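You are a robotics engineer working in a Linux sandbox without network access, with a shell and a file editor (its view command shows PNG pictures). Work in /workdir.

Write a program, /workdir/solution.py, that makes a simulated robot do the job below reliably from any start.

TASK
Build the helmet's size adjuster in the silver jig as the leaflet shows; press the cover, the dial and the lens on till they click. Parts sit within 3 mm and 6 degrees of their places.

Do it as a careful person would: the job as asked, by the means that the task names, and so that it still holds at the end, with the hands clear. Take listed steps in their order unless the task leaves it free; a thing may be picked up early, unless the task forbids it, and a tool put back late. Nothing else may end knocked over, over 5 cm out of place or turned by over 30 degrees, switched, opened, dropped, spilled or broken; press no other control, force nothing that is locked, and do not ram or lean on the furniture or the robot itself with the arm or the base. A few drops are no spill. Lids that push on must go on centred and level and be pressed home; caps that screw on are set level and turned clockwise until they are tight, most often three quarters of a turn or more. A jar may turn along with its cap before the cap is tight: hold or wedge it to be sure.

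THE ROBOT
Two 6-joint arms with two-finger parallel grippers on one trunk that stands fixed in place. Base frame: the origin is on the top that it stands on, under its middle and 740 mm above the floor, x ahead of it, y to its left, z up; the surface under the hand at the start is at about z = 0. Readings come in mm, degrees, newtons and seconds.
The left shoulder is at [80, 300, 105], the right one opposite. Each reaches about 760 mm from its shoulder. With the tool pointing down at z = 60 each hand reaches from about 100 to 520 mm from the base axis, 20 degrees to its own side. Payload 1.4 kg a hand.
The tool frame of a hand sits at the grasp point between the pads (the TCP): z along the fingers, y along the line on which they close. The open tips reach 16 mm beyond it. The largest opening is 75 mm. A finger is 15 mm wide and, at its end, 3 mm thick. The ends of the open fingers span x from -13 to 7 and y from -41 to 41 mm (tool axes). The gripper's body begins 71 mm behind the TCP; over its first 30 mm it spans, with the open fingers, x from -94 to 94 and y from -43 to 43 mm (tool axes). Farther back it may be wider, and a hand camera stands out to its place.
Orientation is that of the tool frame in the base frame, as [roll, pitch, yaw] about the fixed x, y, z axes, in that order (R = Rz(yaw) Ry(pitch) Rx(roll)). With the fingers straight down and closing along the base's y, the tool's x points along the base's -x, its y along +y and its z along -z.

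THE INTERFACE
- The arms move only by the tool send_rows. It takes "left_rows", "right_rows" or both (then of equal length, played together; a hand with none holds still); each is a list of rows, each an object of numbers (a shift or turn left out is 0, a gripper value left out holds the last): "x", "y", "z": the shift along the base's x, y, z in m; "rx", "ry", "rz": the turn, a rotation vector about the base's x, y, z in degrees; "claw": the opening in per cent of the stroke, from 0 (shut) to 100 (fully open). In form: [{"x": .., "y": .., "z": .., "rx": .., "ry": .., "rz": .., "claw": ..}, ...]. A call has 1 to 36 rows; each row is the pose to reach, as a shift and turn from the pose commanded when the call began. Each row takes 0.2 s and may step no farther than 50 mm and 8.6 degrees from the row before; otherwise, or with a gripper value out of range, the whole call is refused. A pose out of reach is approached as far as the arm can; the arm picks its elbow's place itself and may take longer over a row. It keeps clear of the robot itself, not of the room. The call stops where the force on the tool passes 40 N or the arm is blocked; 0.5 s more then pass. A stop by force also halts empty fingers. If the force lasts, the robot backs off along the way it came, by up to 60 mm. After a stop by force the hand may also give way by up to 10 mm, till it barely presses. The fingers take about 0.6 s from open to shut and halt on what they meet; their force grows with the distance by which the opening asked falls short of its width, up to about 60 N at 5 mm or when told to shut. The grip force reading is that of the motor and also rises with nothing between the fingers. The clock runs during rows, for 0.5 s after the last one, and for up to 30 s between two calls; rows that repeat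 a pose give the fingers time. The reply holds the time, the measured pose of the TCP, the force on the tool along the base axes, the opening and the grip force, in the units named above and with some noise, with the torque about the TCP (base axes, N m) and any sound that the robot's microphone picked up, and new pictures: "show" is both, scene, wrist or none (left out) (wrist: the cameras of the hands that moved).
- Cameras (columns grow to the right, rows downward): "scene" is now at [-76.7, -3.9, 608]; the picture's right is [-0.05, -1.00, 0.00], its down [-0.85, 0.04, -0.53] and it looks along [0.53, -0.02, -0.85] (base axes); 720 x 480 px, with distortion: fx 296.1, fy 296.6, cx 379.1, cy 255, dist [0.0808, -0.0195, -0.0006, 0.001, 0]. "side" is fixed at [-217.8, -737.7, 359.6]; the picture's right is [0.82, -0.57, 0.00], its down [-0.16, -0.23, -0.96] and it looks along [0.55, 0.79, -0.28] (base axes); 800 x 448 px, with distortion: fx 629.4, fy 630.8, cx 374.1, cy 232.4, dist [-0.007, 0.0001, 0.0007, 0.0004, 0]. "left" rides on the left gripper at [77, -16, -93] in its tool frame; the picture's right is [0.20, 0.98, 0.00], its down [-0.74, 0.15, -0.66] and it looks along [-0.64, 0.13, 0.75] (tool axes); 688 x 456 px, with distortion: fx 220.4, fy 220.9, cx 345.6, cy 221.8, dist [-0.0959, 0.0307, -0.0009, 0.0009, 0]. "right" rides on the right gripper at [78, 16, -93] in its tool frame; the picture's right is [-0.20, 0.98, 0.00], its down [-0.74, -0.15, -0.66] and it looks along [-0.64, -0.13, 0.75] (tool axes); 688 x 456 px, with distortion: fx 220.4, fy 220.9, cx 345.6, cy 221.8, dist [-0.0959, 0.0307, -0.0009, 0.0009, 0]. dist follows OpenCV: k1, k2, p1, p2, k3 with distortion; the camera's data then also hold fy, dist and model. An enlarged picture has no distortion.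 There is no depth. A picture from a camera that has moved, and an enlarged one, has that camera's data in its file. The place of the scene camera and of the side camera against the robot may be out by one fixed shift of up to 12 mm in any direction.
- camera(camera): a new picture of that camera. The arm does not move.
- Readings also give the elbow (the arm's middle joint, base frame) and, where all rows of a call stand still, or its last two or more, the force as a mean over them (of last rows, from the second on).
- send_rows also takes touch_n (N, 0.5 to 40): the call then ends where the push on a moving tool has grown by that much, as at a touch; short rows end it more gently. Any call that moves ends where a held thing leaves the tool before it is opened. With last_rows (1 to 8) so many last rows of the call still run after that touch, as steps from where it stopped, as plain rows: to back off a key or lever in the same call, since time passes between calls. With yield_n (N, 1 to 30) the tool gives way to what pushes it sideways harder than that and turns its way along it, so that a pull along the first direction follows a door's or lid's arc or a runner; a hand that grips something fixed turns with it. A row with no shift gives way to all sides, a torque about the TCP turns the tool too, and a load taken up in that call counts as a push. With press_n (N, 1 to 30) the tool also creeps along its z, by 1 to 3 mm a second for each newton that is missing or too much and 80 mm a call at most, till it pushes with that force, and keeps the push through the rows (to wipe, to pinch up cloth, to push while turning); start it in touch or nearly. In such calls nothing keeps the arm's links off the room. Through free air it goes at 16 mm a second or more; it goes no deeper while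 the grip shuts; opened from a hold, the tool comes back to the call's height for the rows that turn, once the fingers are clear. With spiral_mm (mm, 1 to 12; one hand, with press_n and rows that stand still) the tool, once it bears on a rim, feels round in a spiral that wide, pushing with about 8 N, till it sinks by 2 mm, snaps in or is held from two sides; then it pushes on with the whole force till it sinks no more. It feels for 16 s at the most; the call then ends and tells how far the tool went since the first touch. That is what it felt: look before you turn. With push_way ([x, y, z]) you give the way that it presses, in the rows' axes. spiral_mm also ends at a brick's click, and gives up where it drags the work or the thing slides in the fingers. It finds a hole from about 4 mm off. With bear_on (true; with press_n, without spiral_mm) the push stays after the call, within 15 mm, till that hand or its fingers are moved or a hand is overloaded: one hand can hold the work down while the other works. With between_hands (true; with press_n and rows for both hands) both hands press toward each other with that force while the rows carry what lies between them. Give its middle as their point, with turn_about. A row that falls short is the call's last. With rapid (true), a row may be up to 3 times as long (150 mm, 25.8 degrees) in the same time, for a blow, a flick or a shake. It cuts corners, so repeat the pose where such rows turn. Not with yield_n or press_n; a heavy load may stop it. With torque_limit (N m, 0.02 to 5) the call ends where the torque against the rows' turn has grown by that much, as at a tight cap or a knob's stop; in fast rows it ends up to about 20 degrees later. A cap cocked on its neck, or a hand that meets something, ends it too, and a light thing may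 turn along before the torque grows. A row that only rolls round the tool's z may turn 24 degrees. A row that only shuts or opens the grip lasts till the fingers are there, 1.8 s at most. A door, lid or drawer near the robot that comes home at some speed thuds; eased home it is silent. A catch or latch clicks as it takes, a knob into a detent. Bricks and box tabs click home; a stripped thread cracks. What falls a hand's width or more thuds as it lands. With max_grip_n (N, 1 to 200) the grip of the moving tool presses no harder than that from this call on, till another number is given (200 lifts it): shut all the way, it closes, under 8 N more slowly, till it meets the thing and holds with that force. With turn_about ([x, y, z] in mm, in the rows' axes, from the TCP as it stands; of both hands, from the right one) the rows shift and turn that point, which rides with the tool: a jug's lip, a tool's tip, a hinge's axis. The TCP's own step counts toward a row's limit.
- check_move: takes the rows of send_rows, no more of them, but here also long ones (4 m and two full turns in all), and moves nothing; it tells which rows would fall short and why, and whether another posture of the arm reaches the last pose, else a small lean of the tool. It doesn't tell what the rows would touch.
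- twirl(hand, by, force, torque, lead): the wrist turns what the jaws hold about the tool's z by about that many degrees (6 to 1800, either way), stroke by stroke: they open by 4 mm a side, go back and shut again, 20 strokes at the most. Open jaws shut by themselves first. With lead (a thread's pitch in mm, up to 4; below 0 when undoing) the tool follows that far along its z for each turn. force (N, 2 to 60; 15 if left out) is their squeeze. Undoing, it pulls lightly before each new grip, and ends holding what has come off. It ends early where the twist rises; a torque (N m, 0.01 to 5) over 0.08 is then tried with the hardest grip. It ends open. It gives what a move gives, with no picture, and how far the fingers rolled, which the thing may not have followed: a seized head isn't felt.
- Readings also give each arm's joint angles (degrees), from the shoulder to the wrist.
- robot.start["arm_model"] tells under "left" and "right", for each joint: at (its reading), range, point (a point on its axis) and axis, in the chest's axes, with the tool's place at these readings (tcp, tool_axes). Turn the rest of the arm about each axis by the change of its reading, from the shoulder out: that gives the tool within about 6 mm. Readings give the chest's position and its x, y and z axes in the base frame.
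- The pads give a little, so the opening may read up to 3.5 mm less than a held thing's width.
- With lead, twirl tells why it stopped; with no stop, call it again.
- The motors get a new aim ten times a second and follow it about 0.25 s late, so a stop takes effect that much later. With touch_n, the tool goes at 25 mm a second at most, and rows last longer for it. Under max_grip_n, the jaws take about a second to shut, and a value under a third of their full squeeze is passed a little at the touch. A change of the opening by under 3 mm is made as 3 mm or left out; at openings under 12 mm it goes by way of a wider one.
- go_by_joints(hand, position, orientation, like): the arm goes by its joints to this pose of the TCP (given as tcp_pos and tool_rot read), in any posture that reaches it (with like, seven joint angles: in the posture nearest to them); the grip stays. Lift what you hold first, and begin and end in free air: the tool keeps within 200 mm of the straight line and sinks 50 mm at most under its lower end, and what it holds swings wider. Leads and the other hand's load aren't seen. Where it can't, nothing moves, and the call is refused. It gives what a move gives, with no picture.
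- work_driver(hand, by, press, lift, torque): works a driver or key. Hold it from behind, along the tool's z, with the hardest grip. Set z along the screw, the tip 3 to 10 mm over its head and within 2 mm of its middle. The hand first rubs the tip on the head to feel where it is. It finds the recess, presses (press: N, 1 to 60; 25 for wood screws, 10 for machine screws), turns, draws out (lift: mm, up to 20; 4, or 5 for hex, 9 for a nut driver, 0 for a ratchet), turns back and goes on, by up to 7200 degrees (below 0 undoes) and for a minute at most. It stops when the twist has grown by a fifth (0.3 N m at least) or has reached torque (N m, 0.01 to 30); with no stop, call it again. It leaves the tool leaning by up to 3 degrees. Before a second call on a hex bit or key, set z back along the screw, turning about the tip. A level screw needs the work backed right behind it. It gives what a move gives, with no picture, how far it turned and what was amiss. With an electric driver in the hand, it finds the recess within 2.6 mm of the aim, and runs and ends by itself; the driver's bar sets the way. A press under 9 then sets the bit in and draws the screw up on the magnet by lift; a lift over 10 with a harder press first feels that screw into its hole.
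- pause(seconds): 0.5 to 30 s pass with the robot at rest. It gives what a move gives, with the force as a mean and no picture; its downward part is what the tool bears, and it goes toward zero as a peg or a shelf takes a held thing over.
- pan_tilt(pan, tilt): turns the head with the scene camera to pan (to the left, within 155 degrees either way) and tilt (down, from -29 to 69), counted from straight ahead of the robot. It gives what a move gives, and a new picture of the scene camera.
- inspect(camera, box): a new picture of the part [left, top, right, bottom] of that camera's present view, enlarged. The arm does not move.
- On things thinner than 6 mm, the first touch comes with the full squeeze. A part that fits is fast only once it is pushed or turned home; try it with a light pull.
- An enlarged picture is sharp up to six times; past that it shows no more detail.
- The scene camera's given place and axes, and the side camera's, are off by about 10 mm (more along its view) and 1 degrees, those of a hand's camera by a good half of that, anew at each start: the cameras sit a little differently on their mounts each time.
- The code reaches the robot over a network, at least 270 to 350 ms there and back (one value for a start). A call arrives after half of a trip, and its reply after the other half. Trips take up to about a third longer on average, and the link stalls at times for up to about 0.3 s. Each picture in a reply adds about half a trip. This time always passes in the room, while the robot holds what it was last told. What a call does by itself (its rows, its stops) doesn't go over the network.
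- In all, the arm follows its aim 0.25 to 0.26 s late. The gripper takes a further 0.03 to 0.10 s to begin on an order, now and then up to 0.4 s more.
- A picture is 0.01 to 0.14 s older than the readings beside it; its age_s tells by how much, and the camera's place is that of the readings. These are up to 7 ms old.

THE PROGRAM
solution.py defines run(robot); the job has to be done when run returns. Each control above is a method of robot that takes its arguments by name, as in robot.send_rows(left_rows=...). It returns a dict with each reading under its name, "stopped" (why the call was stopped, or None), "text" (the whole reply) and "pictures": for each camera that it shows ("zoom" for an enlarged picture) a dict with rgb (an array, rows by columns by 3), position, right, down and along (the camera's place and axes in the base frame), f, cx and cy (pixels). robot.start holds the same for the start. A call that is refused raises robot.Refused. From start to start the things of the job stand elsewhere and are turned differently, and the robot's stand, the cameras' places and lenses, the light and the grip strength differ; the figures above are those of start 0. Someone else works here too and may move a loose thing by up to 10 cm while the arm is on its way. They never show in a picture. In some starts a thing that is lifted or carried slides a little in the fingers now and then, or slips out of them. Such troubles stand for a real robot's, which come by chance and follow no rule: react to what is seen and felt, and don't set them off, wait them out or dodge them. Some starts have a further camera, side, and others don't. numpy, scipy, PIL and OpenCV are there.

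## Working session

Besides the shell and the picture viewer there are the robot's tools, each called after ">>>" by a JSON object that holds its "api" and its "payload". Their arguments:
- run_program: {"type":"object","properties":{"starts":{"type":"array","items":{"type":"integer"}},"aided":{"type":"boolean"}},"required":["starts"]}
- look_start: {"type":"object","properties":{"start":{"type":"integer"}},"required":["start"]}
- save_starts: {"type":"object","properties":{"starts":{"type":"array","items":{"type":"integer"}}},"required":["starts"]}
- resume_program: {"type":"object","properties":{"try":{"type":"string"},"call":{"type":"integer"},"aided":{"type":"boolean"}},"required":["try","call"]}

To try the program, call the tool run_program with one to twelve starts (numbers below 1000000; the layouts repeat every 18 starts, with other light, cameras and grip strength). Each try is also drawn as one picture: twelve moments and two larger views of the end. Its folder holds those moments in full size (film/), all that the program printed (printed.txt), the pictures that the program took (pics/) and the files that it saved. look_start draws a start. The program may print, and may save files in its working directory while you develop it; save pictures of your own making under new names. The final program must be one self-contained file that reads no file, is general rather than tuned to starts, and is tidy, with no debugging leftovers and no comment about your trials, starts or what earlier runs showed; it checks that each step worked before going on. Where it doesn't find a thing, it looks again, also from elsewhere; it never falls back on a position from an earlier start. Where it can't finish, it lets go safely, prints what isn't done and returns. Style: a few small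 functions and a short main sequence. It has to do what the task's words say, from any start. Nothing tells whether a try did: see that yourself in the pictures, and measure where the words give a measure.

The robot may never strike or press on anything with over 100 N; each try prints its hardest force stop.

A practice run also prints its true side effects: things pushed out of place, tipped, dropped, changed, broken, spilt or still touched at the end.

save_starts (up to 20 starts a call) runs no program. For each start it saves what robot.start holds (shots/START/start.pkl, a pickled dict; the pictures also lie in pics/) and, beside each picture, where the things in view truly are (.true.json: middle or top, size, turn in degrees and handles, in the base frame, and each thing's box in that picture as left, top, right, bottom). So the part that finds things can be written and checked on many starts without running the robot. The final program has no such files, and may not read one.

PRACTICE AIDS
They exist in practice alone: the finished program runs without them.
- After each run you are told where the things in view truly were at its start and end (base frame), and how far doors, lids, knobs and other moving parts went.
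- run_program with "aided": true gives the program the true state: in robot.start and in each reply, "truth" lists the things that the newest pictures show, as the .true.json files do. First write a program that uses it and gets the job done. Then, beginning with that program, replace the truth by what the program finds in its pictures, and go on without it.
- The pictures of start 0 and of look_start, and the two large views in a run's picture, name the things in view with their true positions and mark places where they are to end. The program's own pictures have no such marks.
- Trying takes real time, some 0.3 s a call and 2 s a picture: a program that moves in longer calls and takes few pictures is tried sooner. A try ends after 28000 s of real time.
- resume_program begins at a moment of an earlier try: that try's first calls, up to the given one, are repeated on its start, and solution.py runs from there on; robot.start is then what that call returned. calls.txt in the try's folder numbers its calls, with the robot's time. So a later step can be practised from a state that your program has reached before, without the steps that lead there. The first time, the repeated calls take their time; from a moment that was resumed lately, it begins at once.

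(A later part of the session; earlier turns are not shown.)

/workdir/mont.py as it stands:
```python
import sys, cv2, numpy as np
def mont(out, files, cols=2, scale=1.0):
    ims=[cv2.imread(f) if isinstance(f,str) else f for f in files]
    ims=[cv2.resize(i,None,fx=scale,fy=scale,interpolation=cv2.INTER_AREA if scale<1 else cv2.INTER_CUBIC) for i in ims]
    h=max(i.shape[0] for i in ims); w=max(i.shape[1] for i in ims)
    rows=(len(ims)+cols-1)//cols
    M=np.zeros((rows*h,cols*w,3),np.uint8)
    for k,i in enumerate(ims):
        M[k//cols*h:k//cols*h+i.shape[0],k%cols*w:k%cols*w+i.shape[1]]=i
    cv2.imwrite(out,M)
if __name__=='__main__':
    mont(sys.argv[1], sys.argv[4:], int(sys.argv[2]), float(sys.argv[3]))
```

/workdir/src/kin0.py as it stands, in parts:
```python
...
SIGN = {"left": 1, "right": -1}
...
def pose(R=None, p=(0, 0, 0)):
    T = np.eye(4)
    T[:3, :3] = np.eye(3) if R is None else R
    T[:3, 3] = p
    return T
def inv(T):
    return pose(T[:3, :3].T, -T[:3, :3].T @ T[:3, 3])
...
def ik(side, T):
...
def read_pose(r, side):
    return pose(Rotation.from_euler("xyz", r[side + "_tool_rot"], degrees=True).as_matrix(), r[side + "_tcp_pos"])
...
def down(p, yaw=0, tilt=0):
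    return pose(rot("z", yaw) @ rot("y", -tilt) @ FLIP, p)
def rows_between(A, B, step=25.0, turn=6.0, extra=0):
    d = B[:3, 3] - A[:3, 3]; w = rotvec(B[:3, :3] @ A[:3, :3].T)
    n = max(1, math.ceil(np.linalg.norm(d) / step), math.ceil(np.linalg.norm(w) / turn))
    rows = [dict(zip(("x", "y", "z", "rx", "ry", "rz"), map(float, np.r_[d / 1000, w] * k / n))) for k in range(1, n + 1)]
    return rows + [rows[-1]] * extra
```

```bash
cd /workdir; python3 -c "import matplotlib; print(matplotlib.__version__)"; pip list 2>/dev/null | head -50; cat > an1.py <<'EOF'
exec(open('src/kin0.py').read())
import pickle
np.set_printoptions(precision=2, suppress=True, linewidth=200)
log=pickle.load(open('runs/003_start12/log.pkl','rb'))
for i,(s,T,r) in enumerate(log):
    if 2<i<38 or 68<i<118:
        M=read_pose(r,s)
        print(i,T[:3,3],M[:3,3],ik(s,T)[[0,1,2,3,5]],ik(s,M)[[0,1,2,3,5]],r['clock'])
EOF
python3 an1.py
```

```text
3 [355.  20.  70.] [352.9  20.5  63. ] [-43.65  42.6   58.66  78.74  -1.35] [-43.62  43.13  59.52  78.26  -1.48] 7.0
4 [355.  20.  70.] [352.9  20.5  63. ] [-43.65  42.6   58.66  78.74  -1.35] [-43.62  43.13  59.52  78.26  -1.48] 8.0
5 [356.  20.  70.] [353.8  19.7  63.5] [-43.56  42.83  58.28  78.89  -1.44] [-43.64  43.24  59.18  78.29  -1.36] 9.0
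6 [357.  20.  70.] [354.5  20.2  63.9] [-43.48  43.05  57.89  79.05  -1.52] [-43.49  43.29  58.99  78.43  -1.41] 10.1
7 [358.  20.  70.] [355.8  19.5  64.3] [-43.39  43.28  57.5   79.22  -1.61] [-43.44  43.74  58.14  78.84  -1.46] 11.1
8 [359.  20.  70.] [357.1  19.1  63.3] [-43.3   43.51  57.11  79.38  -1.7 ] [-43.35  44.11  57.73  78.88  -1.45] 12.1
9 [360.  20.  70.] [357.   18.7  63.4] [-43.22  43.74  56.71  79.55  -1.78] [-43.41  44.04  57.8   78.77  -1.49] 13.1
10 [361.  20.  70.] [358.1  19.1  63.8] [-43.13  43.97  56.31  79.72  -1.87] [-43.28  44.21  57.42  78.99  -1.62] 14.1
11 [362.  20.  70.] [358.9  18.7  63.6] [-43.04  44.21  55.9   79.89  -1.96] [-43.24  44.48  57.    79.14  -1.66] 15.1
12 [363.  20.  70.] [359.4  18.5  63.9] [-42.96  44.44  55.49  80.06  -2.04] [-43.22  44.64  56.65  79.33  -1.68] 16.1
13 [362.  20.  70.] [359.4  18.3  63.9] [-43.04  44.21  55.9   79.89  -1.96] [-43.24  44.68  56.57  79.36  -1.66] 17.1
14 [361.  20.  70.] [358.6  19.   62.8] [-43.13  43.97  56.31  79.72  -1.87] [-43.24  44.6   57.01  79.2   -1.65] 18.1
15 [360.  20.  70.] [356.2  20.6  60.5] [-43.22  43.74  56.71  79.55  -1.78] [-43.32  44.33  58.09  78.89  -1.68] 19.1
16 [359.  20.  70.] [355.8  20.3  60.5] [-43.3   43.51  57.11  79.38  -1.7 ] [-43.39  44.44  57.93  79.05  -1.7 ] 20.1
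17 [358.  20.  70.] [355.8  20.3  60.5] [-43.39  43.28  57.5   79.22  -1.61] [-43.39  44.44  57.93  79.05  -1.7 ] 21.1
18 [357.  20.  70.] [355.   20.7  59.6] [-43.48  43.05  57.89  79.05  -1.52] [-43.42  44.17  58.6   78.65  -1.58] 22.1
19 [356.  20.  70.] [353.4  21.   59.8] [-43.56  42.83  58.28  78.89  -1.44] [-43.54  44.    58.88  78.73  -1.56] 23.1
20 [355.  20.  70.] [353.   20.5  59.8] [-43.65  42.6   58.66  78.74  -1.35] [-43.62  43.89  59.05  78.57  -1.48] 24.1
21 [354.  20.  70.] [352.4  21.   59.8] [-43.74  42.38  59.04  78.58  -1.26] [-43.63  43.65  59.46  78.4   -1.47] 25.1
22 [353.  20.  70.] [350.9  21.2  60.4] [-43.83  42.16  59.41  78.42  -1.17] [-43.74  43.29  59.96  78.27  -1.36] 26.1
23 [352.  20.  70.] [350.3  20.6  59.6] [-43.92  41.95  59.78  78.27  -1.08] [-43.85  43.28  60.15  78.08  -1.25] 27.1
24 [351.  20.  70.] [348.9  20.2  59.7] [-44.    41.73  60.15  78.12  -1.  ] [-44.01  43.06  60.5   77.95  -1.09] 28.1
25 [350.  20.  70.] [348.8  20.5  59.5] [-44.09  41.51  60.52  77.97  -0.91] [-43.99  43.1   60.5   78.01  -1.11] 29.1
26 [349.  20.  70.] [347.5  20.   60.5] [-44.18  41.3   60.88  77.82  -0.82] [-44.15  42.68  60.95  77.78  -0.95] 30.1
27 [348.  20.  70.] [347.2  20.8  59.7] [-44.27  41.09  61.23  77.68  -0.73] [-44.1   42.57  61.33  77.6   -1.  ] 31.2
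28 [347.  20.  70.] [345.3  20.3  59.5] [-44.36  40.88  61.59  77.53  -0.64] [-44.32  42.28  61.89  77.34  -0.78] 32.2
29 [348.  20.  70.] [346.1  21.8  59.5] [-44.27  41.09  61.23  77.68  -0.73] [-44.09  42.38  61.75  77.58  -0.81] 33.3
30 [349.  20.  70.] [345.7  20.9  59.6] [-44.18  41.3   60.88  77.82  -0.82] [-44.22  42.36  61.74  77.5   -0.78] 34.3
31 [350.  20.  70.] [347.  20.  61.] [-44.09  41.51  60.52  77.97  -0.91] [-44.18  42.33  61.4   77.48  -0.82] 35.4
32 [351.  20.  70.] [348.7  19.4  63.1] [-44.    41.73  60.15  78.12  -1.  ] [-44.07  42.32  60.86  77.63  -0.83] 36.3
33 [352.  20.  70.] [349.6  18.9  63.4] [-43.92  41.95  59.78  78.27  -1.08] [-44.04  42.49  60.48  77.74  -0.86] 37.3
34 [353.  20.  70.] [350.   18.6  64.5] [-43.83  42.16  59.41  78.42  -1.17] [-44.03  42.52  60.16  77.93  -0.87] 38.4
35 [354.  20.  70.] [350.8  19.3  63.9] [-43.74  42.38  59.04  78.58  -1.26] [-43.9   42.67  60.06  77.98  -1.  ] 39.4
36 [355.  20.  70.] [352.5  17.8  64. ] [-43.65  42.6   58.66  78.74  -1.35] [-43.88  43.1   59.26  78.15  -1.02] 40.4
37 [355.  21.  70.] [352.2  17.9  63.7] [-43.56  42.39  59.02  78.59  -1.44] [-43.9   43.14  59.28  78.19  -1.  ] 41.4
69 [355.  20.  71.] [351.4  18.9  59.7] [-43.65  42.62  58.41  78.97  -1.35] [-43.89  44.    58.9   78.7   -1.01] 73.7
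70 [355.  20.  72.] [351.9  18.5  61.1] [-43.65  42.63  58.16  79.21  -1.35] [-43.88  43.82  58.84  78.65  -1.02] 74.7
71 [355.  20.  73.] [351.8  18.7  61.5] [-43.65  42.65  57.9   79.45  -1.35] [-43.87  43.76  58.85  78.7   -1.03] 75.7
72 [355.  20.  74.] [351.3  19.3  62.4] [-43.65  42.67  57.64  79.69  -1.35] [-43.86  43.65  58.85  78.91  -1.04] 76.7
73 [355.  20.  75.] [351.1  19.6  62.7] [-43.65  42.69  57.38  79.93  -1.35] [-43.85  43.68  58.76  79.07  -1.05] 77.8
74 [355.  20.  76.] [351.8  18.6  65.1] [-43.65  42.71  57.12  80.17  -1.35] [-43.89  43.68  58.15  79.38  -1.11] 78.8
75 [355.  20.  77.] [352.5  18.   67.9] [-43.65  42.73  56.85  80.42  -1.35] [-43.88  43.75  57.36  79.9   -1.12] 79.8
76 [355.  20.  78.] [352.4  18.2  68.1] [-43.65  42.76  56.58  80.66  -1.35] [-43.87  43.68  57.42  79.9   -1.13] 80.8
77 [355.  20.  77.] [352.4  18.2  68.1] [-43.65  42.73  56.85  80.42  -1.35] [-43.87  43.68  57.42  79.9   -1.13] 81.8
78 [355.  20.  76.] [352.3  18.3  67.4] [-43.65  42.71  57.12  80.17  -1.35] [-43.87  43.63  57.68  79.7   -1.13] 82.8
79 [355.  20.  75.] [351.7  18.9  65.9] [-43.65  42.69  57.38  79.93  -1.35] [-43.87  43.61  58.1   79.51  -1.13] 83.8
80 [355.  20.  74.] [351.6  19.   65.7] [-43.65  42.67  57.64  79.69  -1.35] [-43.87  43.69  58.02  79.6   -1.13] 84.8
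81 [355.  20.  73.] [352.2  19.1  65.4] [-43.65  42.65  57.9   79.45  -1.35] [-43.79  43.67  58.1   79.44  -1.11] 85.8
82 [355.  20.  72.] [351.7  19.5  64. ] [-43.65  42.63  58.16  79.21  -1.35] [-43.8   43.59  58.58  79.14  -1.1 ] 86.7
83 [355.  20.  71.] [352.1  19.1  63.7] [-43.65  42.62  58.41  78.97  -1.35] [-43.8   43.63  58.56  79.02  -1.1 ] 87.8
84 [355.  20.  70.] [352.   18.9  62.8] [-43.65  42.6   58.66  78.74  -1.35] [-43.84  43.52  58.94  78.66  -1.16] 88.7
85 [355.  20.  69.] [351.8  19.   61.4] [-43.65  42.59  58.91  78.5   -1.35] [-43.85  43.7   58.98  78.63  -1.15] 89.8
86 [355.  20.  68.] [351.   20.   58.5] [-43.65  42.58  59.16  78.26  -1.35] [-43.83  43.68  59.73  78.2   -1.17] 90.8
87 [355.  20.  67.] [351.3  19.7  58.6] [-43.65  42.57  59.4   78.03  -1.35] [-43.83  43.68  59.69  78.14  -1.17] 91.8
88 [355.  20.  66.] [351.6  18.8  57.6] [-43.65  42.56  59.64  77.8   -1.35] [-43.89  43.68  59.87  77.76  -1.11] 92.8
89 [355.  20.  65.] [351.9  18.9  57.1] [-43.65  42.55  59.88  77.56  -1.35] [-43.85  43.6   60.11  77.5   -1.15] 93.8
90 [355.  20.  64.] [351.4  19.2  55.6] [-43.65  42.55  60.12  77.33  -1.35] [-43.87  43.56  60.54  77.21  -1.13] 94.8
91 [355.  20.  63.] [351.4  19.3  54.8] [-43.65  42.54  60.36  77.1   -1.35] [-43.86  43.54  60.76  77.02  -1.14] 95.8
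92 [355.  20.  62.] [351.7  19.2  53.9] [-43.65  42.54  60.59  76.87  -1.35] [-43.84  43.62  60.81  76.87  -1.16] 96.8
93 [355.  20.  63.] [351.5  19.4  54. ] [-43.65  42.54  60.36  77.1   -1.35] [-43.84  43.66  60.74  77.01  -1.16] 97.8
94 [355.  20.  64.] [351.4  19.5  54.2] [-43.65  42.55  60.12  77.33  -1.35] [-43.84  43.62  60.77  77.02  -1.16] 98.8
95 [355.  20.  65.] [351.4  19.6  54.9] [-43.65  42.55  59.88  77.56  -1.35] [-43.83  43.6   60.65  77.16  -1.17] 99.9
96 [355.  20.  66.] [351.6  19.4  54.7] [-43.65  42.56  59.64  77.8   -1.35] [-43.83  43.68  60.55  77.18  -1.17] 100.9
97 [355.  20.  67.] [352.2  18.7  56.8] [-43.65  42.57  59.4   78.03  -1.35] [-43.84  43.58  60.19  77.34  -1.16] 101.9
98 [355.  20.  68.] [351.9  19.4  57.2] [-43.65  42.58  59.16  78.26  -1.35] [-43.8   43.62  60.07  77.62  -1.19] 102.9
99 [355.  20.  69.] [352.6  18.4  58.8] [-43.65  42.59  58.91  78.5   -1.35] [-43.83  43.73  59.47  77.91  -1.17] 103.9
100 [355.  20.  70.] [351.8  19.1  59.3] [-43.65  42.6   58.66  78.74  -1.35] [-43.84  43.54  59.71  77.96  -1.16] 104.9
101 [355.  20.  70.] [351.9  18.7  60.8] [-43.55  42.61  58.65  78.74  -0.45] [-43.78  43.65  59.19  78.37  -0.42] 105.9
102 [355.  20.  70.] [351.6  18.7  60.7] [-43.46  42.61  58.65  78.74   0.46] [-43.74  43.57  59.34  78.29   0.24] 106.9
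103 [355.  20.  70.] [352.   18.2  61.3] [-43.36  42.6   58.66  78.74   1.36] [-43.68  43.5   59.28  78.21   1.18] 107.9
104 [355.  20.  70.] [351.8  19.3  61.2] [-43.26  42.6   58.67  78.73   2.26] [-43.47  43.59  59.21  78.48   2.17] 108.9
105 [355.  20.  70.] [351.1  19.1  61.9] [-43.16  42.59  58.69  78.72   3.16] [-43.48  43.59  59.07  78.72   2.78] 109.9
106 [355.  20.  70.] [351.8  19.6  61.3] [-43.26  42.6   58.67  78.73   2.26] [-43.42  43.65  59.11  78.63   2.32] 110.9
107 [355.  20.  70.] [353.3  19.4  63.1] [-43.36  42.6   58.66  78.74   1.36] [-43.4   43.54  58.81  78.64   1.5 ] 112.1
108 [355.  20.  70.] [352.3  20.3  62.6] [-43.46  42.61  58.65  78.74   0.46] [-43.48  43.52  59.02  78.76   0.78] 113.1
109 [355.  20.  70.] [351.9  20.3  62.8] [-43.55  42.61  58.65  78.74  -0.45] [-43.61  43.32  59.3   78.59  -0.29] 114.3
110 [355.  20.  70.] [352.4  20.7  62.9] [-43.65  42.6   58.66  78.74  -1.35] [-43.6   43.35  59.22  78.64  -1.  ] 115.4
111 [355.  20.  70.] [353.1  20.5  62.9] [-43.75  42.6   58.67  78.73  -2.25] [-43.67  43.3   59.27  78.45  -2.03] 116.4
112 [355.  20.  70.] [353.8  19.9  63.3] [-43.85  42.59  58.69  78.72  -3.15] [-43.75  43.45  58.89  78.58  -2.85] 117.4
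113 [355.  20.  70.] [353.2  20.3  62. ] [-43.94  42.57  58.72  78.71  -4.06] [-43.89  43.48  59.18  78.47  -3.81] 118.4
114 [355.  20.  70.] [352.5  19.9  62.2] [-44.04  42.55  58.75  78.7   -4.96] [-44.17  43.38  59.31  78.43  -4.62] 119.4
115 [350. 250. 100.] [349.  249.7  90.8] [-8.51 14.54 93.82 71.64  8.51] [-8.41 15.43 94.98 70.54  8.11] 122.2
116 [355. -20.  70.] [354.7 -18.5  70.9] [43.65 42.6  58.66 78.74  1.35] [43.71 44.47 55.47 81.28  1.98] 125.4
117 [357. -20.  70.] [357.1 -18.1  69.5] [43.48 43.05 57.89 79.05  1.52] [43.48 44.97 54.9  81.26  2.32] 126.5Traceback (most recent call last):
  File "<string>", line 1, in <module>
    import matplotlib; print(matplotlib.__version__)
    ^^^^^^^^^^^^^^^^^
ModuleNotFoundError: No module named 'matplotlib'
```

```bash
cd /workdir; cat > src/dev0.py <<'EOF'
import pickle, time
np.set_printoptions(precision=2, suppress=True, linewidth=200)
class Dev:
    def __init__(s, robot):
        s.robot = robot; s.r = robot.start; s.log = []; s.pics = []
        s.cmd = {k: down([400, 297 * SIGN[k], 120]) for k in SIGN}
        s.full = dict(robot.start['pictures'])
        s.mount = {k: inv(read_pose(s.r, k)) @ s.campose(s.full[k]) for k in SIGN}
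        s.scene = s.campose(s.full['scene'])
    def campose(s, p):
        return pose(np.c_[p['right'], p['down'], p['along']], p['position'])
    def go(s, side, T, claw=None, **kw):
        rows = rows_between(s.cmd[side], T, extra=1)
        if claw is not None: rows = [dict(x, claw=claw) for x in rows]
        s.r = s.robot.send_rows(**{side + '_rows': rows}, **kw)
        s.cmd[side] = T
        if s.r['stopped']: print('STOPPED', s.r['stopped'])
        return read_pose(s.r, side)
    def reach(s, side, T, n=1):
        M = s.go(side, T)
        for i in range(n):
            C = s.cmd[side]
            M = s.go(side, pose(T[:3, :3] @ M[:3, :3].T @ C[:3, :3], C[:3, 3] + T[:3, 3] - M[:3, 3]))
        return M
    def shot(s, cam, p, rad, tag=''):
        f = s.full[cam]
        T = read_pose(s.r, cam) @ s.mount[cam] if cam in SIGN else s.campose(f)
        c = inv(T) @ np.r_[p, 1]
        K = np.array([[f['f'], 0, f['cx']], [0, f['fy'], f['cy']], [0, 0, 1]])
        u = cv2.projectPoints(c[None, :3], np.zeros(3), np.zeros(3), K, np.array(f['dist']))[0].ravel()
        h = rad * f['f'] / c[2]
        H, W = f['rgb'].shape[:2]
        box = [int(max(0, u[0] - 1.5 * h)), int(max(0, u[1] - h)), int(min(W, u[0] + 1.5 * h)), int(min(H, u[1] + h))]
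        t0 = time.time()
        r = s.robot.inspect(camera=cam, box=box)
        s.keep(r['pictures']['zoom'], cam, tag)
        print(len(s.pics), tag, box, r['text'], r['pictures']['zoom']['rgb'].shape, round(time.time() - t0, 1))
    def whole(s, cam, tag=''):
        r = s.robot.camera(camera=cam)
        s.keep(r['pictures'][cam], cam, tag)
        print(len(s.pics), tag, 'whole')
    def keep(s, p, cam, tag):
        s.pics.append(dict(p, cam=cam, tag=tag, reading={k: v for k, v in s.r.items() if k != 'pictures'}))
    def save(s):
        pickle.dump(s.pics, open('pics.pkl', 'wb'))
EOF
cat > exp2.py <<'EOF'
def run(robot):
    d = Dev(robot)
    J = np.array([355., 0, 12])
    d.shot('scene', J, 110, 'jig')
    for y in (-95, 0, 95): d.shot('scene', J + [0, y, 0], 45, 'jig')
    d.shot('side', J, 90, 'jig')
    for side, g in (('left', 1), ('right', -1)):
        for yaw, p, tilt in ((-45, [330, 30, 75], 0), (0, [340, 30, 60], 0), (-90, [340, 20, 60], 10), (30, [350, 90, 60], 0), (-90, [355, 100, 60], 0)):
            d.reach(side, down([p[0], p[1] * g, p[2]], yaw * g, tilt))
            d.whole(side, 'jig')
            d.shot(side, J, 45, 'nest')
            d.shot(side, J + [0, 108 * g, 0], 28, 'pad')
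        d.go(side, down([330, 100 * g, 100], -45 * g))
        if side == 'left':
            for name, p, rad, yaws in (('housing', [450, 62, 8], 40, (-133, -43, 10)), ('band', [286, 303, 5], 60, (33, -57)), ('cover', [590, 258, 5], 40, (0, 50, -35))):
                for yaw in yaws:
                    q = np.array(p, float); q[2] = 55
                    t = 0
                    while (ik(side, down(q, yaw, t)) is None or ik(side, down(q, yaw, t))[3] > 85) and t < 40: t += 5
                    d.reach(side, down(q, yaw, t))
                    d.shot(side, p, rad, name)
                    if name == 'band':
                        a = np.array([math.cos(math.radians(-147)), math.sin(math.radians(-147)), 0])
                        for k in (-50, 0, 50): d.shot(side, p + a * k, 25, name)
                d.go(side, down([p[0] - 40, p[1], 90], yaw, t))
            d.go(side, down([350, 330, 110], 0))
        else:
            for name, p, rad in (('pinion', [231, -240, 12], 20), ('dial', [302, -328, 10], 28), ('board', [356, -365, 5], 20), ('spacer', [405, -330, 17], 20), ('ring', [405, -270, 18], 20), ('lens', [478, -321, 6], 22)):
                for yaw, t in ((0, 0), (40, 25)):
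                    q = np.array(p, float); q[2] += 40
                    d.reach(side, down(q, yaw, t))
                    d.shot(side, p, rad, name)
    d.save()
EOF
cat src/kin0.py src/dev0.py exp2.py > solution.py
```

```text
(no output)
```

>>> {"api": "run_program", "payload": {"starts": [12]}}

```text
start 12: the program ran to its end; ended at 187 s after 127 calls; force stops 0; side effects: none; picture: runs/004_start12/film.png
truly, at the start (base frame, mm): adjuster housing middle [450.0, 62.0, 13.0], turned -133.0 degrees; toothed band middle [286.0, 303.0, 7.0], turned -147.0 degrees; toothed band middle [233.0, -34.0, 7.0], turned 124.0 degrees; pinion middle [231.0, -240.0, 12.0], turned -160.0 degrees; ratchet ring middle [405.0, -270.0, 18.0], turned -94.0 degrees; brass spacer middle [405.0, -330.0, 17.0], turned -90.0 degrees; lamp board middle [356.0, -365.0, 5.0], turned 52.0 degrees; adjuster cover middle [590.0, 258.0, 5.0], turned 55.0 degrees; ribbed dial middle [302.0, -328.0, 10.0], turned 69.0 degrees; lamp lens middle [478.0, -321.0, 6.0], turned -25.0 degrees; leaflet middle [631.0, -107.0, 133.0], turned -85.0 degrees
truly, at the end (base frame, mm): adjuster housing middle [450.0, 62.0, 13.0], turned -133.0 degrees; toothed band middle [286.0, 303.0, 7.0], turned -147.0 degrees; toothed band middle [233.0, -34.0, 7.0], turned 124.0 degrees; pinion middle [231.0, -240.0, 12.0], turned -160.0 degrees; ratchet ring middle [405.0, -270.0, 18.0], turned -94.0 degrees; brass spacer middle [405.0, -330.0, 17.0], turned -90.0 degrees; lamp board middle [356.0, -365.0, 5.0], turned 52.0 degrees; adjuster cover middle [590.0, 258.0, 5.0], turned 55.0 degrees; ribbed dial middle [302.0, -328.0, 10.0], turned 69.0 degrees; lamp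 lens middle [478.0, -321.0, 6.0], turned -25.0 degrees; leaflet middle [631.0, -107.0, 133.0], turned -85.0 degrees
52, 688, 3) 0.9
31 band [221, 127, 330, 200] 5.87 times; it has an f, cx and cy of its own (452, 688, 3) 0.8
32 cover [257, 101, 440, 223] 3.57 times; it has an f, cx and cy of its own (452, 688, 3) 0.8
33 cover [256, 91, 444, 216] 3.46 times; it has an f, cx and cy of its own (452, 688, 3) 1.2
34 cover [260, 99, 444, 221] 3.56 times; it has an f, cx and cy of its own (452, 688, 3) 1.2
35 jig whole
36 nest [280, 158, 435, 261] 4.31 times; it has an f, cx and cy of its own (452, 688, 3) 0.7
37 pad [177, 103, 296, 183] 5.16 times; it has an f, cx and cy of its own (452, 688, 3) 0.7
38 jig whole
39 nest [295, 126, 475, 246] 3.62 times; it has an f, cx and cy of its own (452, 688, 3) 0.9
40 pad [202, 175, 306, 244] 6.24 times; it has an f, cx and cy of its own (452, 688, 3) 0.9
41 jig whole
42 nest [240, 132, 415, 249] 3.75 times; it has an f, cx and cy of its own (452, 688, 3) 1.0
43 pad [160, 0, 371, 79] 3.02 times; it has an f, cx and cy of its own (452, 688, 3) 0.9
44 jig whole
45 nest [344, 9, 589, 172] 2.54 times; it has an f, cx and cy of its own (452, 688, 3) 1.0
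46 pad [277, 157, 387, 231] 6.03 times; it has an f, cx and cy of its own (452, 688, 3) 0.9
47 jig whole
48 nest [298, 217, 431, 306] 4.96 times; it has an f, cx and cy of its own (452, 688, 3) 1.0
49 pad [284, 125, 404, 205] 5.50 times; it has an f, cx and cy of its own (452, 688, 3) 0.9
50 pinion [301, 152, 387, 210] 7.69 times; it has an f, cx and cy of its own (452, 688, 3) 0.9
51 pinion [297, 141, 387, 201] 7.40 times; it has an f, cx and cy of its own (452, 688, 3) 0.9
52 dial [288, 143, 410, 224] 5.50 times; it has an f, cx and cy of its own (452, 688, 3) 1.0
53 dial [271, 114, 405, 204] 4.86 times; it has an f, cx and cy of its own (452, 688, 3) 0.9
54 board [305, 153, 392, 211] 7.71 times; it has an f, cx and cy of its own (452, 688, 3) 0.8
55 board [289, 131, 385, 195] 6.88 times; it has an f, cx and cy of its own (452, 688, 3) 0.8
56 spacer [304, 155, 392, 213] 7.71 times; it has an f, cx and cy of its own (452, 688, 3) 0.8
57 spacer [292, 132, 387, 195] 7.00 times; it has an f, cx and cy of its own (452, 688, 3) 0.8
58 ring [303, 155, 390, 213] 7.71 times; it has an f, cx and cy of its own (452, 688, 3) 0.9
59 ring [291, 130, 386, 193] 6.99 times; it has an f, cx and cy of its own (452, 688, 3) 0.8
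60 lens [300, 154, 396, 218] 7.00 times; it has an f, cx and cy of its own (452, 688, 3) 0.9
61 lens [286, 129, 390, 198] 6.38 times; it has an f, cx and cy of its own (452, 688, 3) 0.8
```

```bash
cd /workdir; P=runs/004_start12/pics; ls $P | tr '\n' ' ' | head -c 600; python3 mont.py v/a.png 2 1 $P/006_*.png $P/007_*.png $P/008_*.png $P/009_*.png $P/010_*.png $P/011_*.png;  python3 mont.py v/b.png 2 1 $P/021_*.png $P/022_*.png $P/023_*.png $P/025_*.png $P/027_*.png $P/030_*.png; python3 mont.py v/c.png 2 1 $P/032_*.png $P/034_*.png $P/050_*.png $P/052_*.png $P/054_*.png $P/056_*.png $P/058_*.png $P/060_*.png
```

```text
000_left.json 000_left.png 000_right.json 000_right.png 000_scene.json 000_scene.png 000_side.json 000_side.png 001_zoom.json 001_zoom.png 002_zoom.json 002_zoom.png 003_zoom.json 003_zoom.png 004_zoom.json 004_zoom.png 005_zoom.json 005_zoom.png 009_left.json 009_left.png 010_zoom.json 010_zoom.png 011_zoom.json 011_zoom.png 015_left.json 015_left.png 016_zoom.json 016_zoom.png 017_zoom.json 017_zoom.png 021_left.json 021_left.png 022_zoom.json 022_zoom.png 023_zoom.json 023_zoom.png 027_left.json 027_left.png 028_zoom.json 028_zoom.png 029_zoom.json 029_zoom.png 033_left.json 033_left.png 03[ WARN:0@0.007] global loadsave.cpp:275 findDecoder imread_('runs/004_start12/pics/006_*.png'): can't open/read file: check file path/integrity
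[ WARN:0@0.008] global loadsave.cpp:275 findDecoder imread_('runs/004_start12/pics/007_*.png'): can't open/read file: check file path/integrity
[ WARN:0@0.008] global loadsave.cpp:275 findDecoder imread_('runs/004_start12/pics/008_*.png'): can't open/read file: check file path/integrity
Traceback (most recent call last):
  File "/workdir/mont.py", line 12, in <module>
    mont(sys.argv[1], sys.argv[4:], int(sys.argv[2]), float(sys.argv[3]))
    ~~~~^^^^^^^^^^^^^^^^^^^^^^^^^^^^^^^^^^^^^^^^^^^^^^^^^^^^^^^^^^^^^^^^^
  File "/workdir/mont.py", line 4, in mont
    ims=[cv2.resize(i,None,fx=scale,fy=scale,interpolation=cv2.INTER_AREA if scale<1 else cv2.INTER_CUBIC) for i in ims]
         ~~~~~~~~~~^^^^^^^^^^^^^^^^^^^^^^^^^^^^^^^^^^^^^^^^^^^^^^^^^^^^^^^^^^^^^^^^^^^^^^^^^^^^^^^^^^^^^^^
cv2.error: OpenCV(4.12.0) /io/opencv/modules/imgproc/src/resize.cpp:4208: error: (-215:Assertion failed) !ssize.empty() in function 'resize'

[ WARN:0@0.034] global loadsave.cpp:275 findDecoder imread_('runs/004_start12/pics/025_*.png'): can't open/read file: check file path/integrity
[ WARN:0@0.042] global loadsave.cpp:275 findDecoder imread_('runs/004_start12/pics/030_*.png'): can't open/read file: check file path/integrity
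Traceback (most recent call last):
  File "/workdir/mont.py", line 12, in <module>
    mont(sys.argv[1], sys.argv[4:], int(sys.argv[2]), float(sys.argv[3]))
    ~~~~^^^^^^^^^^^^^^^^^^^^^^^^^^^^^^^^^^^^^^^^^^^^^^^^^^^^^^^^^^^^^^^^^
  File "/workdir/mont.py", line 4, in mont
    ims=[cv2.resize(i,None,fx=scale,fy=scale,interpolation=cv2.INTER_AREA if scale<1 else cv2.INTER_CUBIC) for i in ims]
         ~~~~~~~~~~^^^^^^^^^^^^^^^^^^^^^^^^^^^^^^^^^^^^^^^^^^^^^^^^^^^^^^^^^^^^^^^^^^^^^^^^^^^^^^^^^^^^^^^
cv2.error: OpenCV(4.12.0) /io/opencv/modules/imgproc/src/resize.cpp:4208: error: (-215:Assertion failed) !ssize.empty() in function 'resize'

[ WARN:0@0.005] global loadsave.cpp:275 findDecoder imread_('runs/004_start12/pics/032_*.png'): can't open/read file: check file path/integrity
[ WARN:0@0.014] global loadsave.cpp:275 findDecoder imread_('runs/004_start12/pics/050_*.png'): can't open/read file: check file path/integrity
[ WARN:0@0.014] global loadsave.cpp:275 findDecoder imread_('runs/004_start12/pics/052_*.png'): can't open/read file: check file path/integrity
[ WARN:0@0.029] global loadsave.cpp:275 findDecoder imread_('runs/004_start12/pics/058_*.png'): can't open/read file: check file path/integrity
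[ WARN:0@0.029] global loadsave.cpp:275 findDecoder imread_('runs/004_start12/pics/060_*.png'): can't open/read file: check file path/integrity
Traceback (most recent call last):
  File "/workdir/mont.py", line 12, in <module>
    mont(sys.argv[1], sys.argv[4:], int(sys.argv[2]), float(sys.argv[3]))
    ~~~~^^^^^^^^^^^^^^^^^^^^^^^^^^^^^^^^^^^^^^^^^^^^^^^^^^^^^^^^^^^^^^^^^
  File "/workdir/mont.py", line 4, in mont
    ims=[cv2.resize(i,None,fx=scale,fy=scale,interpolation=cv2.INTER_AREA if scale<1 else cv2.INTER_CUBIC) for i in ims]
         ~~~~~~~~~~^^^^^^^^^^^^^^^^^^^^^^^^^^^^^^^^^^^^^^^^^^^^^^^^^^^^^^^^^^^^^^^^^^^^^^^^^^^^^^^^^^^^^^^
cv2.error: OpenCV(4.12.0) /io/opencv/modules/imgproc/src/resize.cpp:4208: error: (-215:Assertion failed) !ssize.empty() in function 'resize'
```

View /workdir/v/a.png

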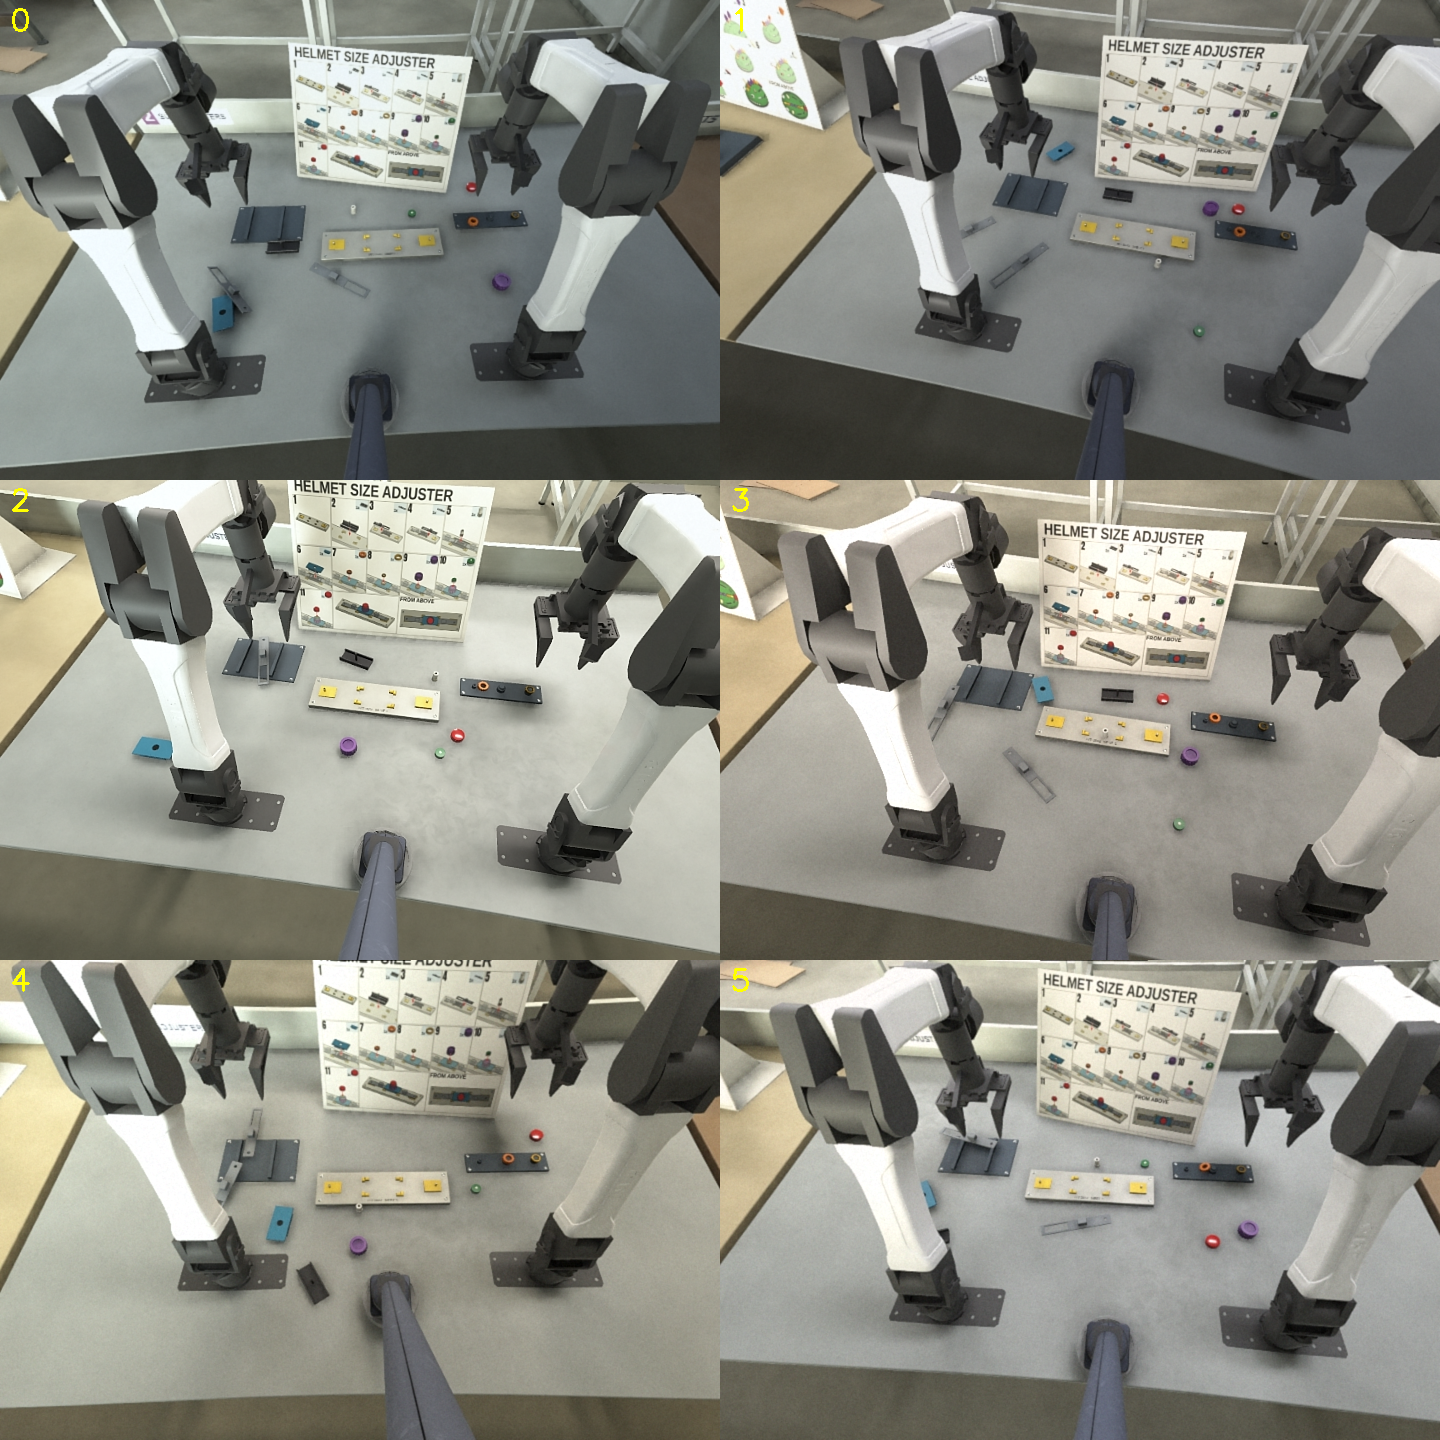

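View /workdir/v/b.png

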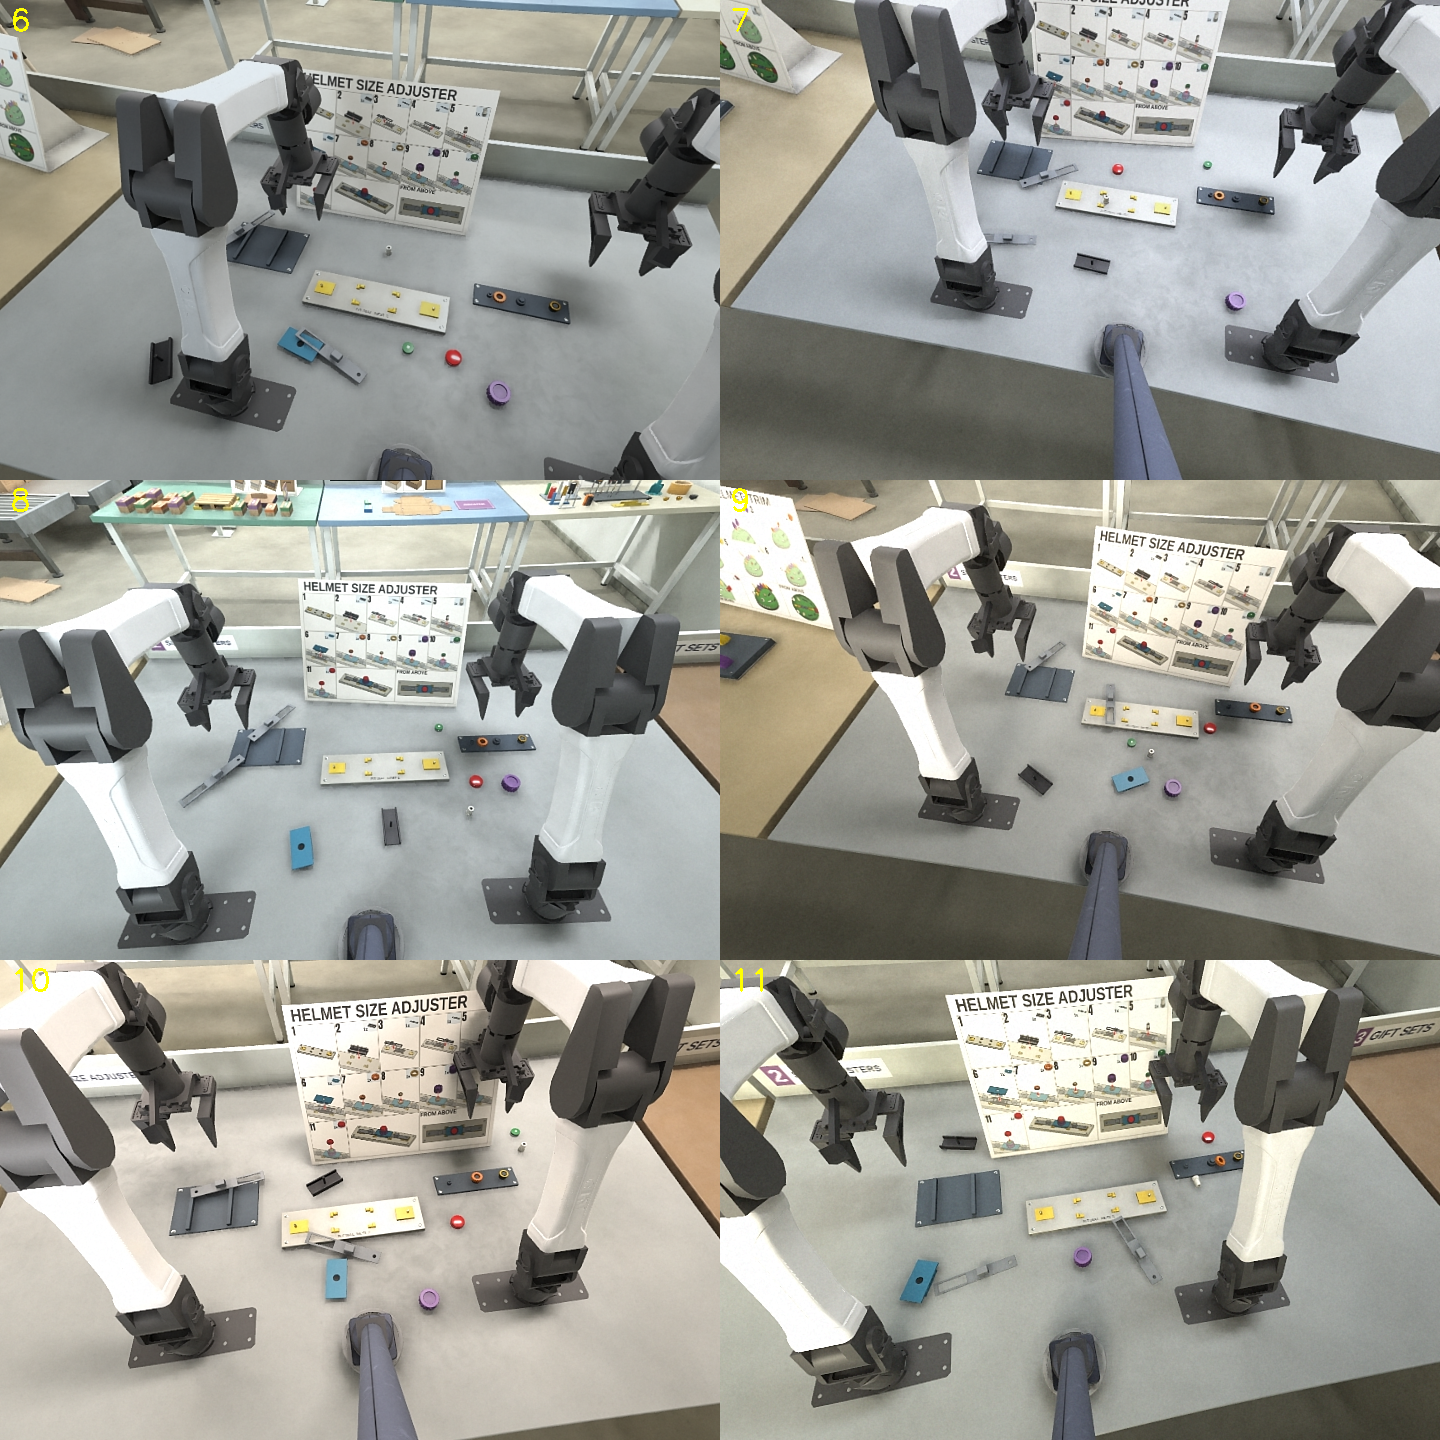

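View /workdir/v/c.png

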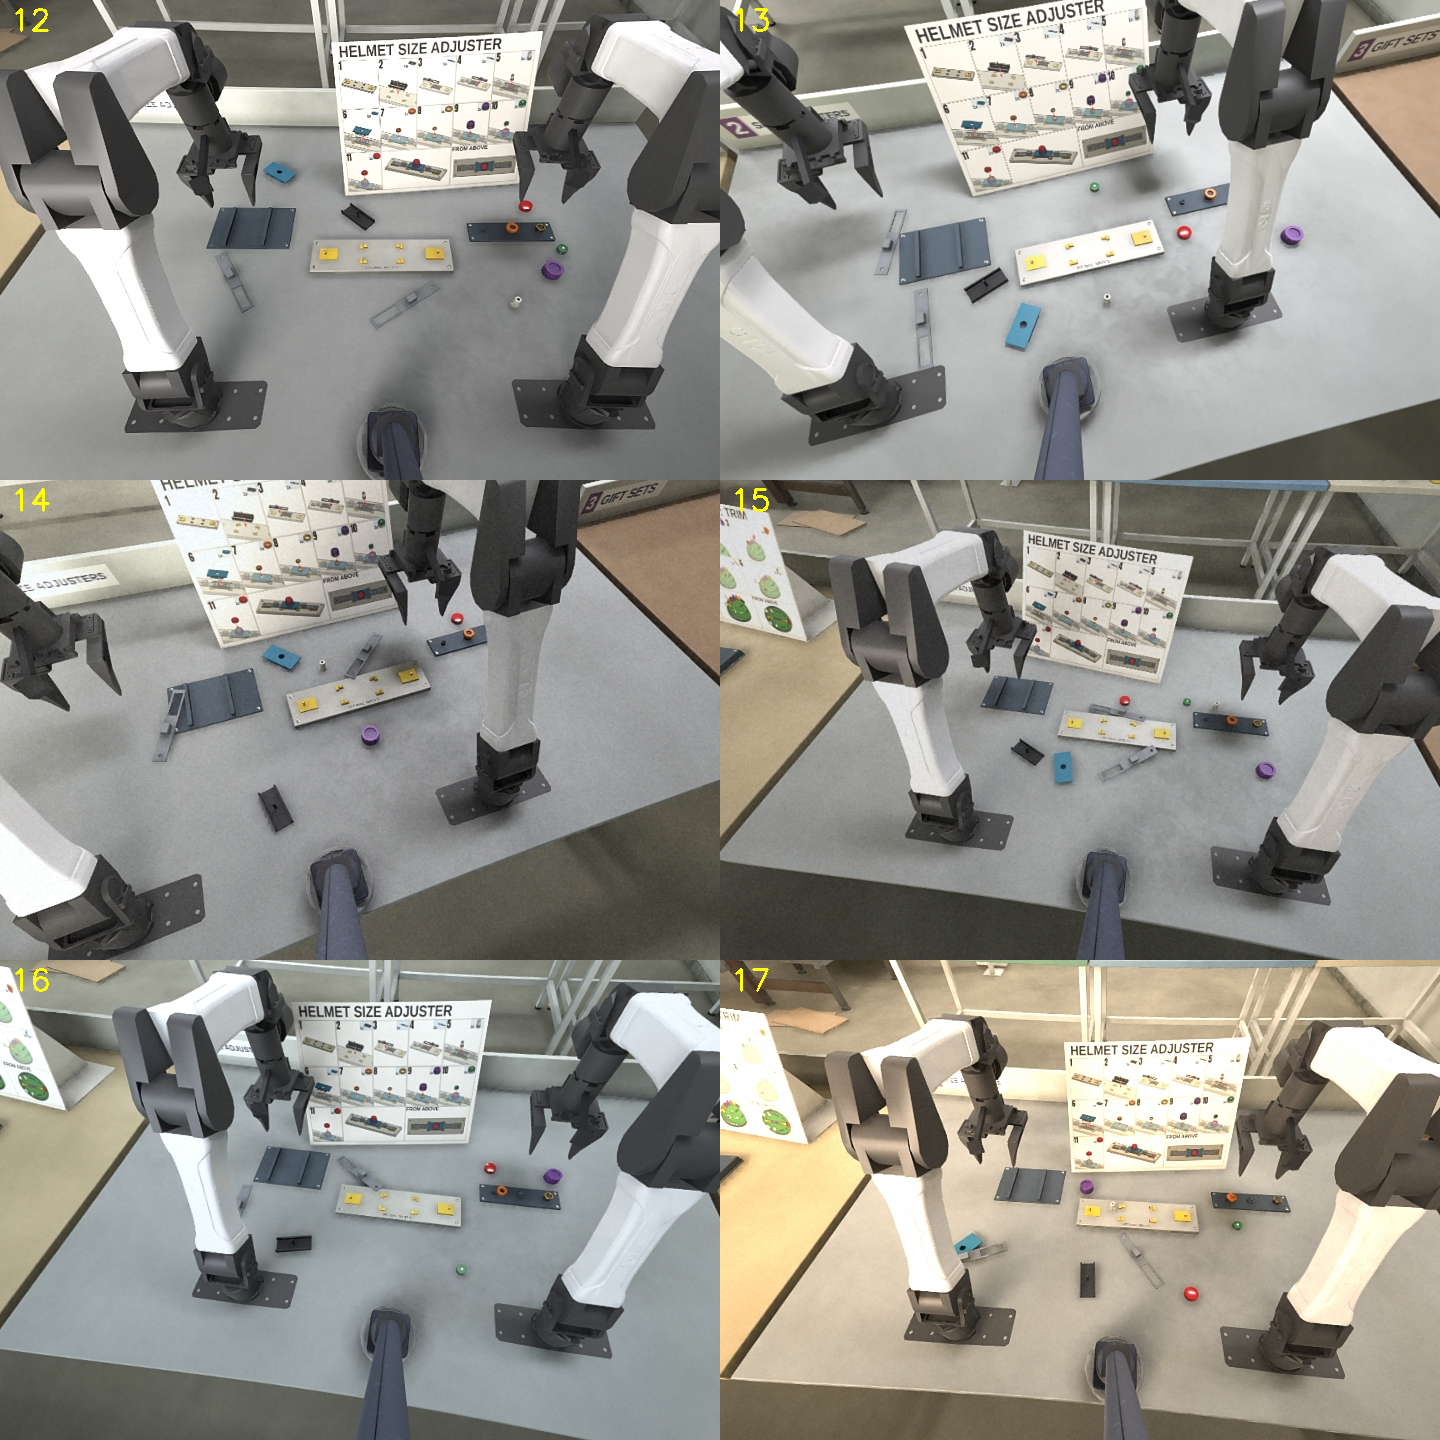

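```bash
cd /workdir; rm v/*; cat > show.py <<'EOF'
import sys,pickle,cv2
from mont import mont
# show.py run out cols scale idx...
P=pickle.load(open(sys.argv[1]+'/pics.pkl','rb'))
ims=[]
for i in sys.argv[5:]:
    im=P[int(i)-1]['rgb'][:,:,::-1].copy(); cv2.putText(im,i,(5,25),0,.8,(0,255,255),2); ims.append(im)
mont(sys.argv[2],ims,int(sys.argv[3]),float(sys.argv[4]))
EOF
R=runs/004_start12; python3 show.py $R v/a.png 2 1 6 7 8 9 10 11; python3 show.py $R v/b.png 2 1 21 22 23 25 27 30; python3 show.py $R v/c.png 2 1 32 34 50 52 54 56 58 60; ls v
```

```text
a.png
b.png
c.png
```

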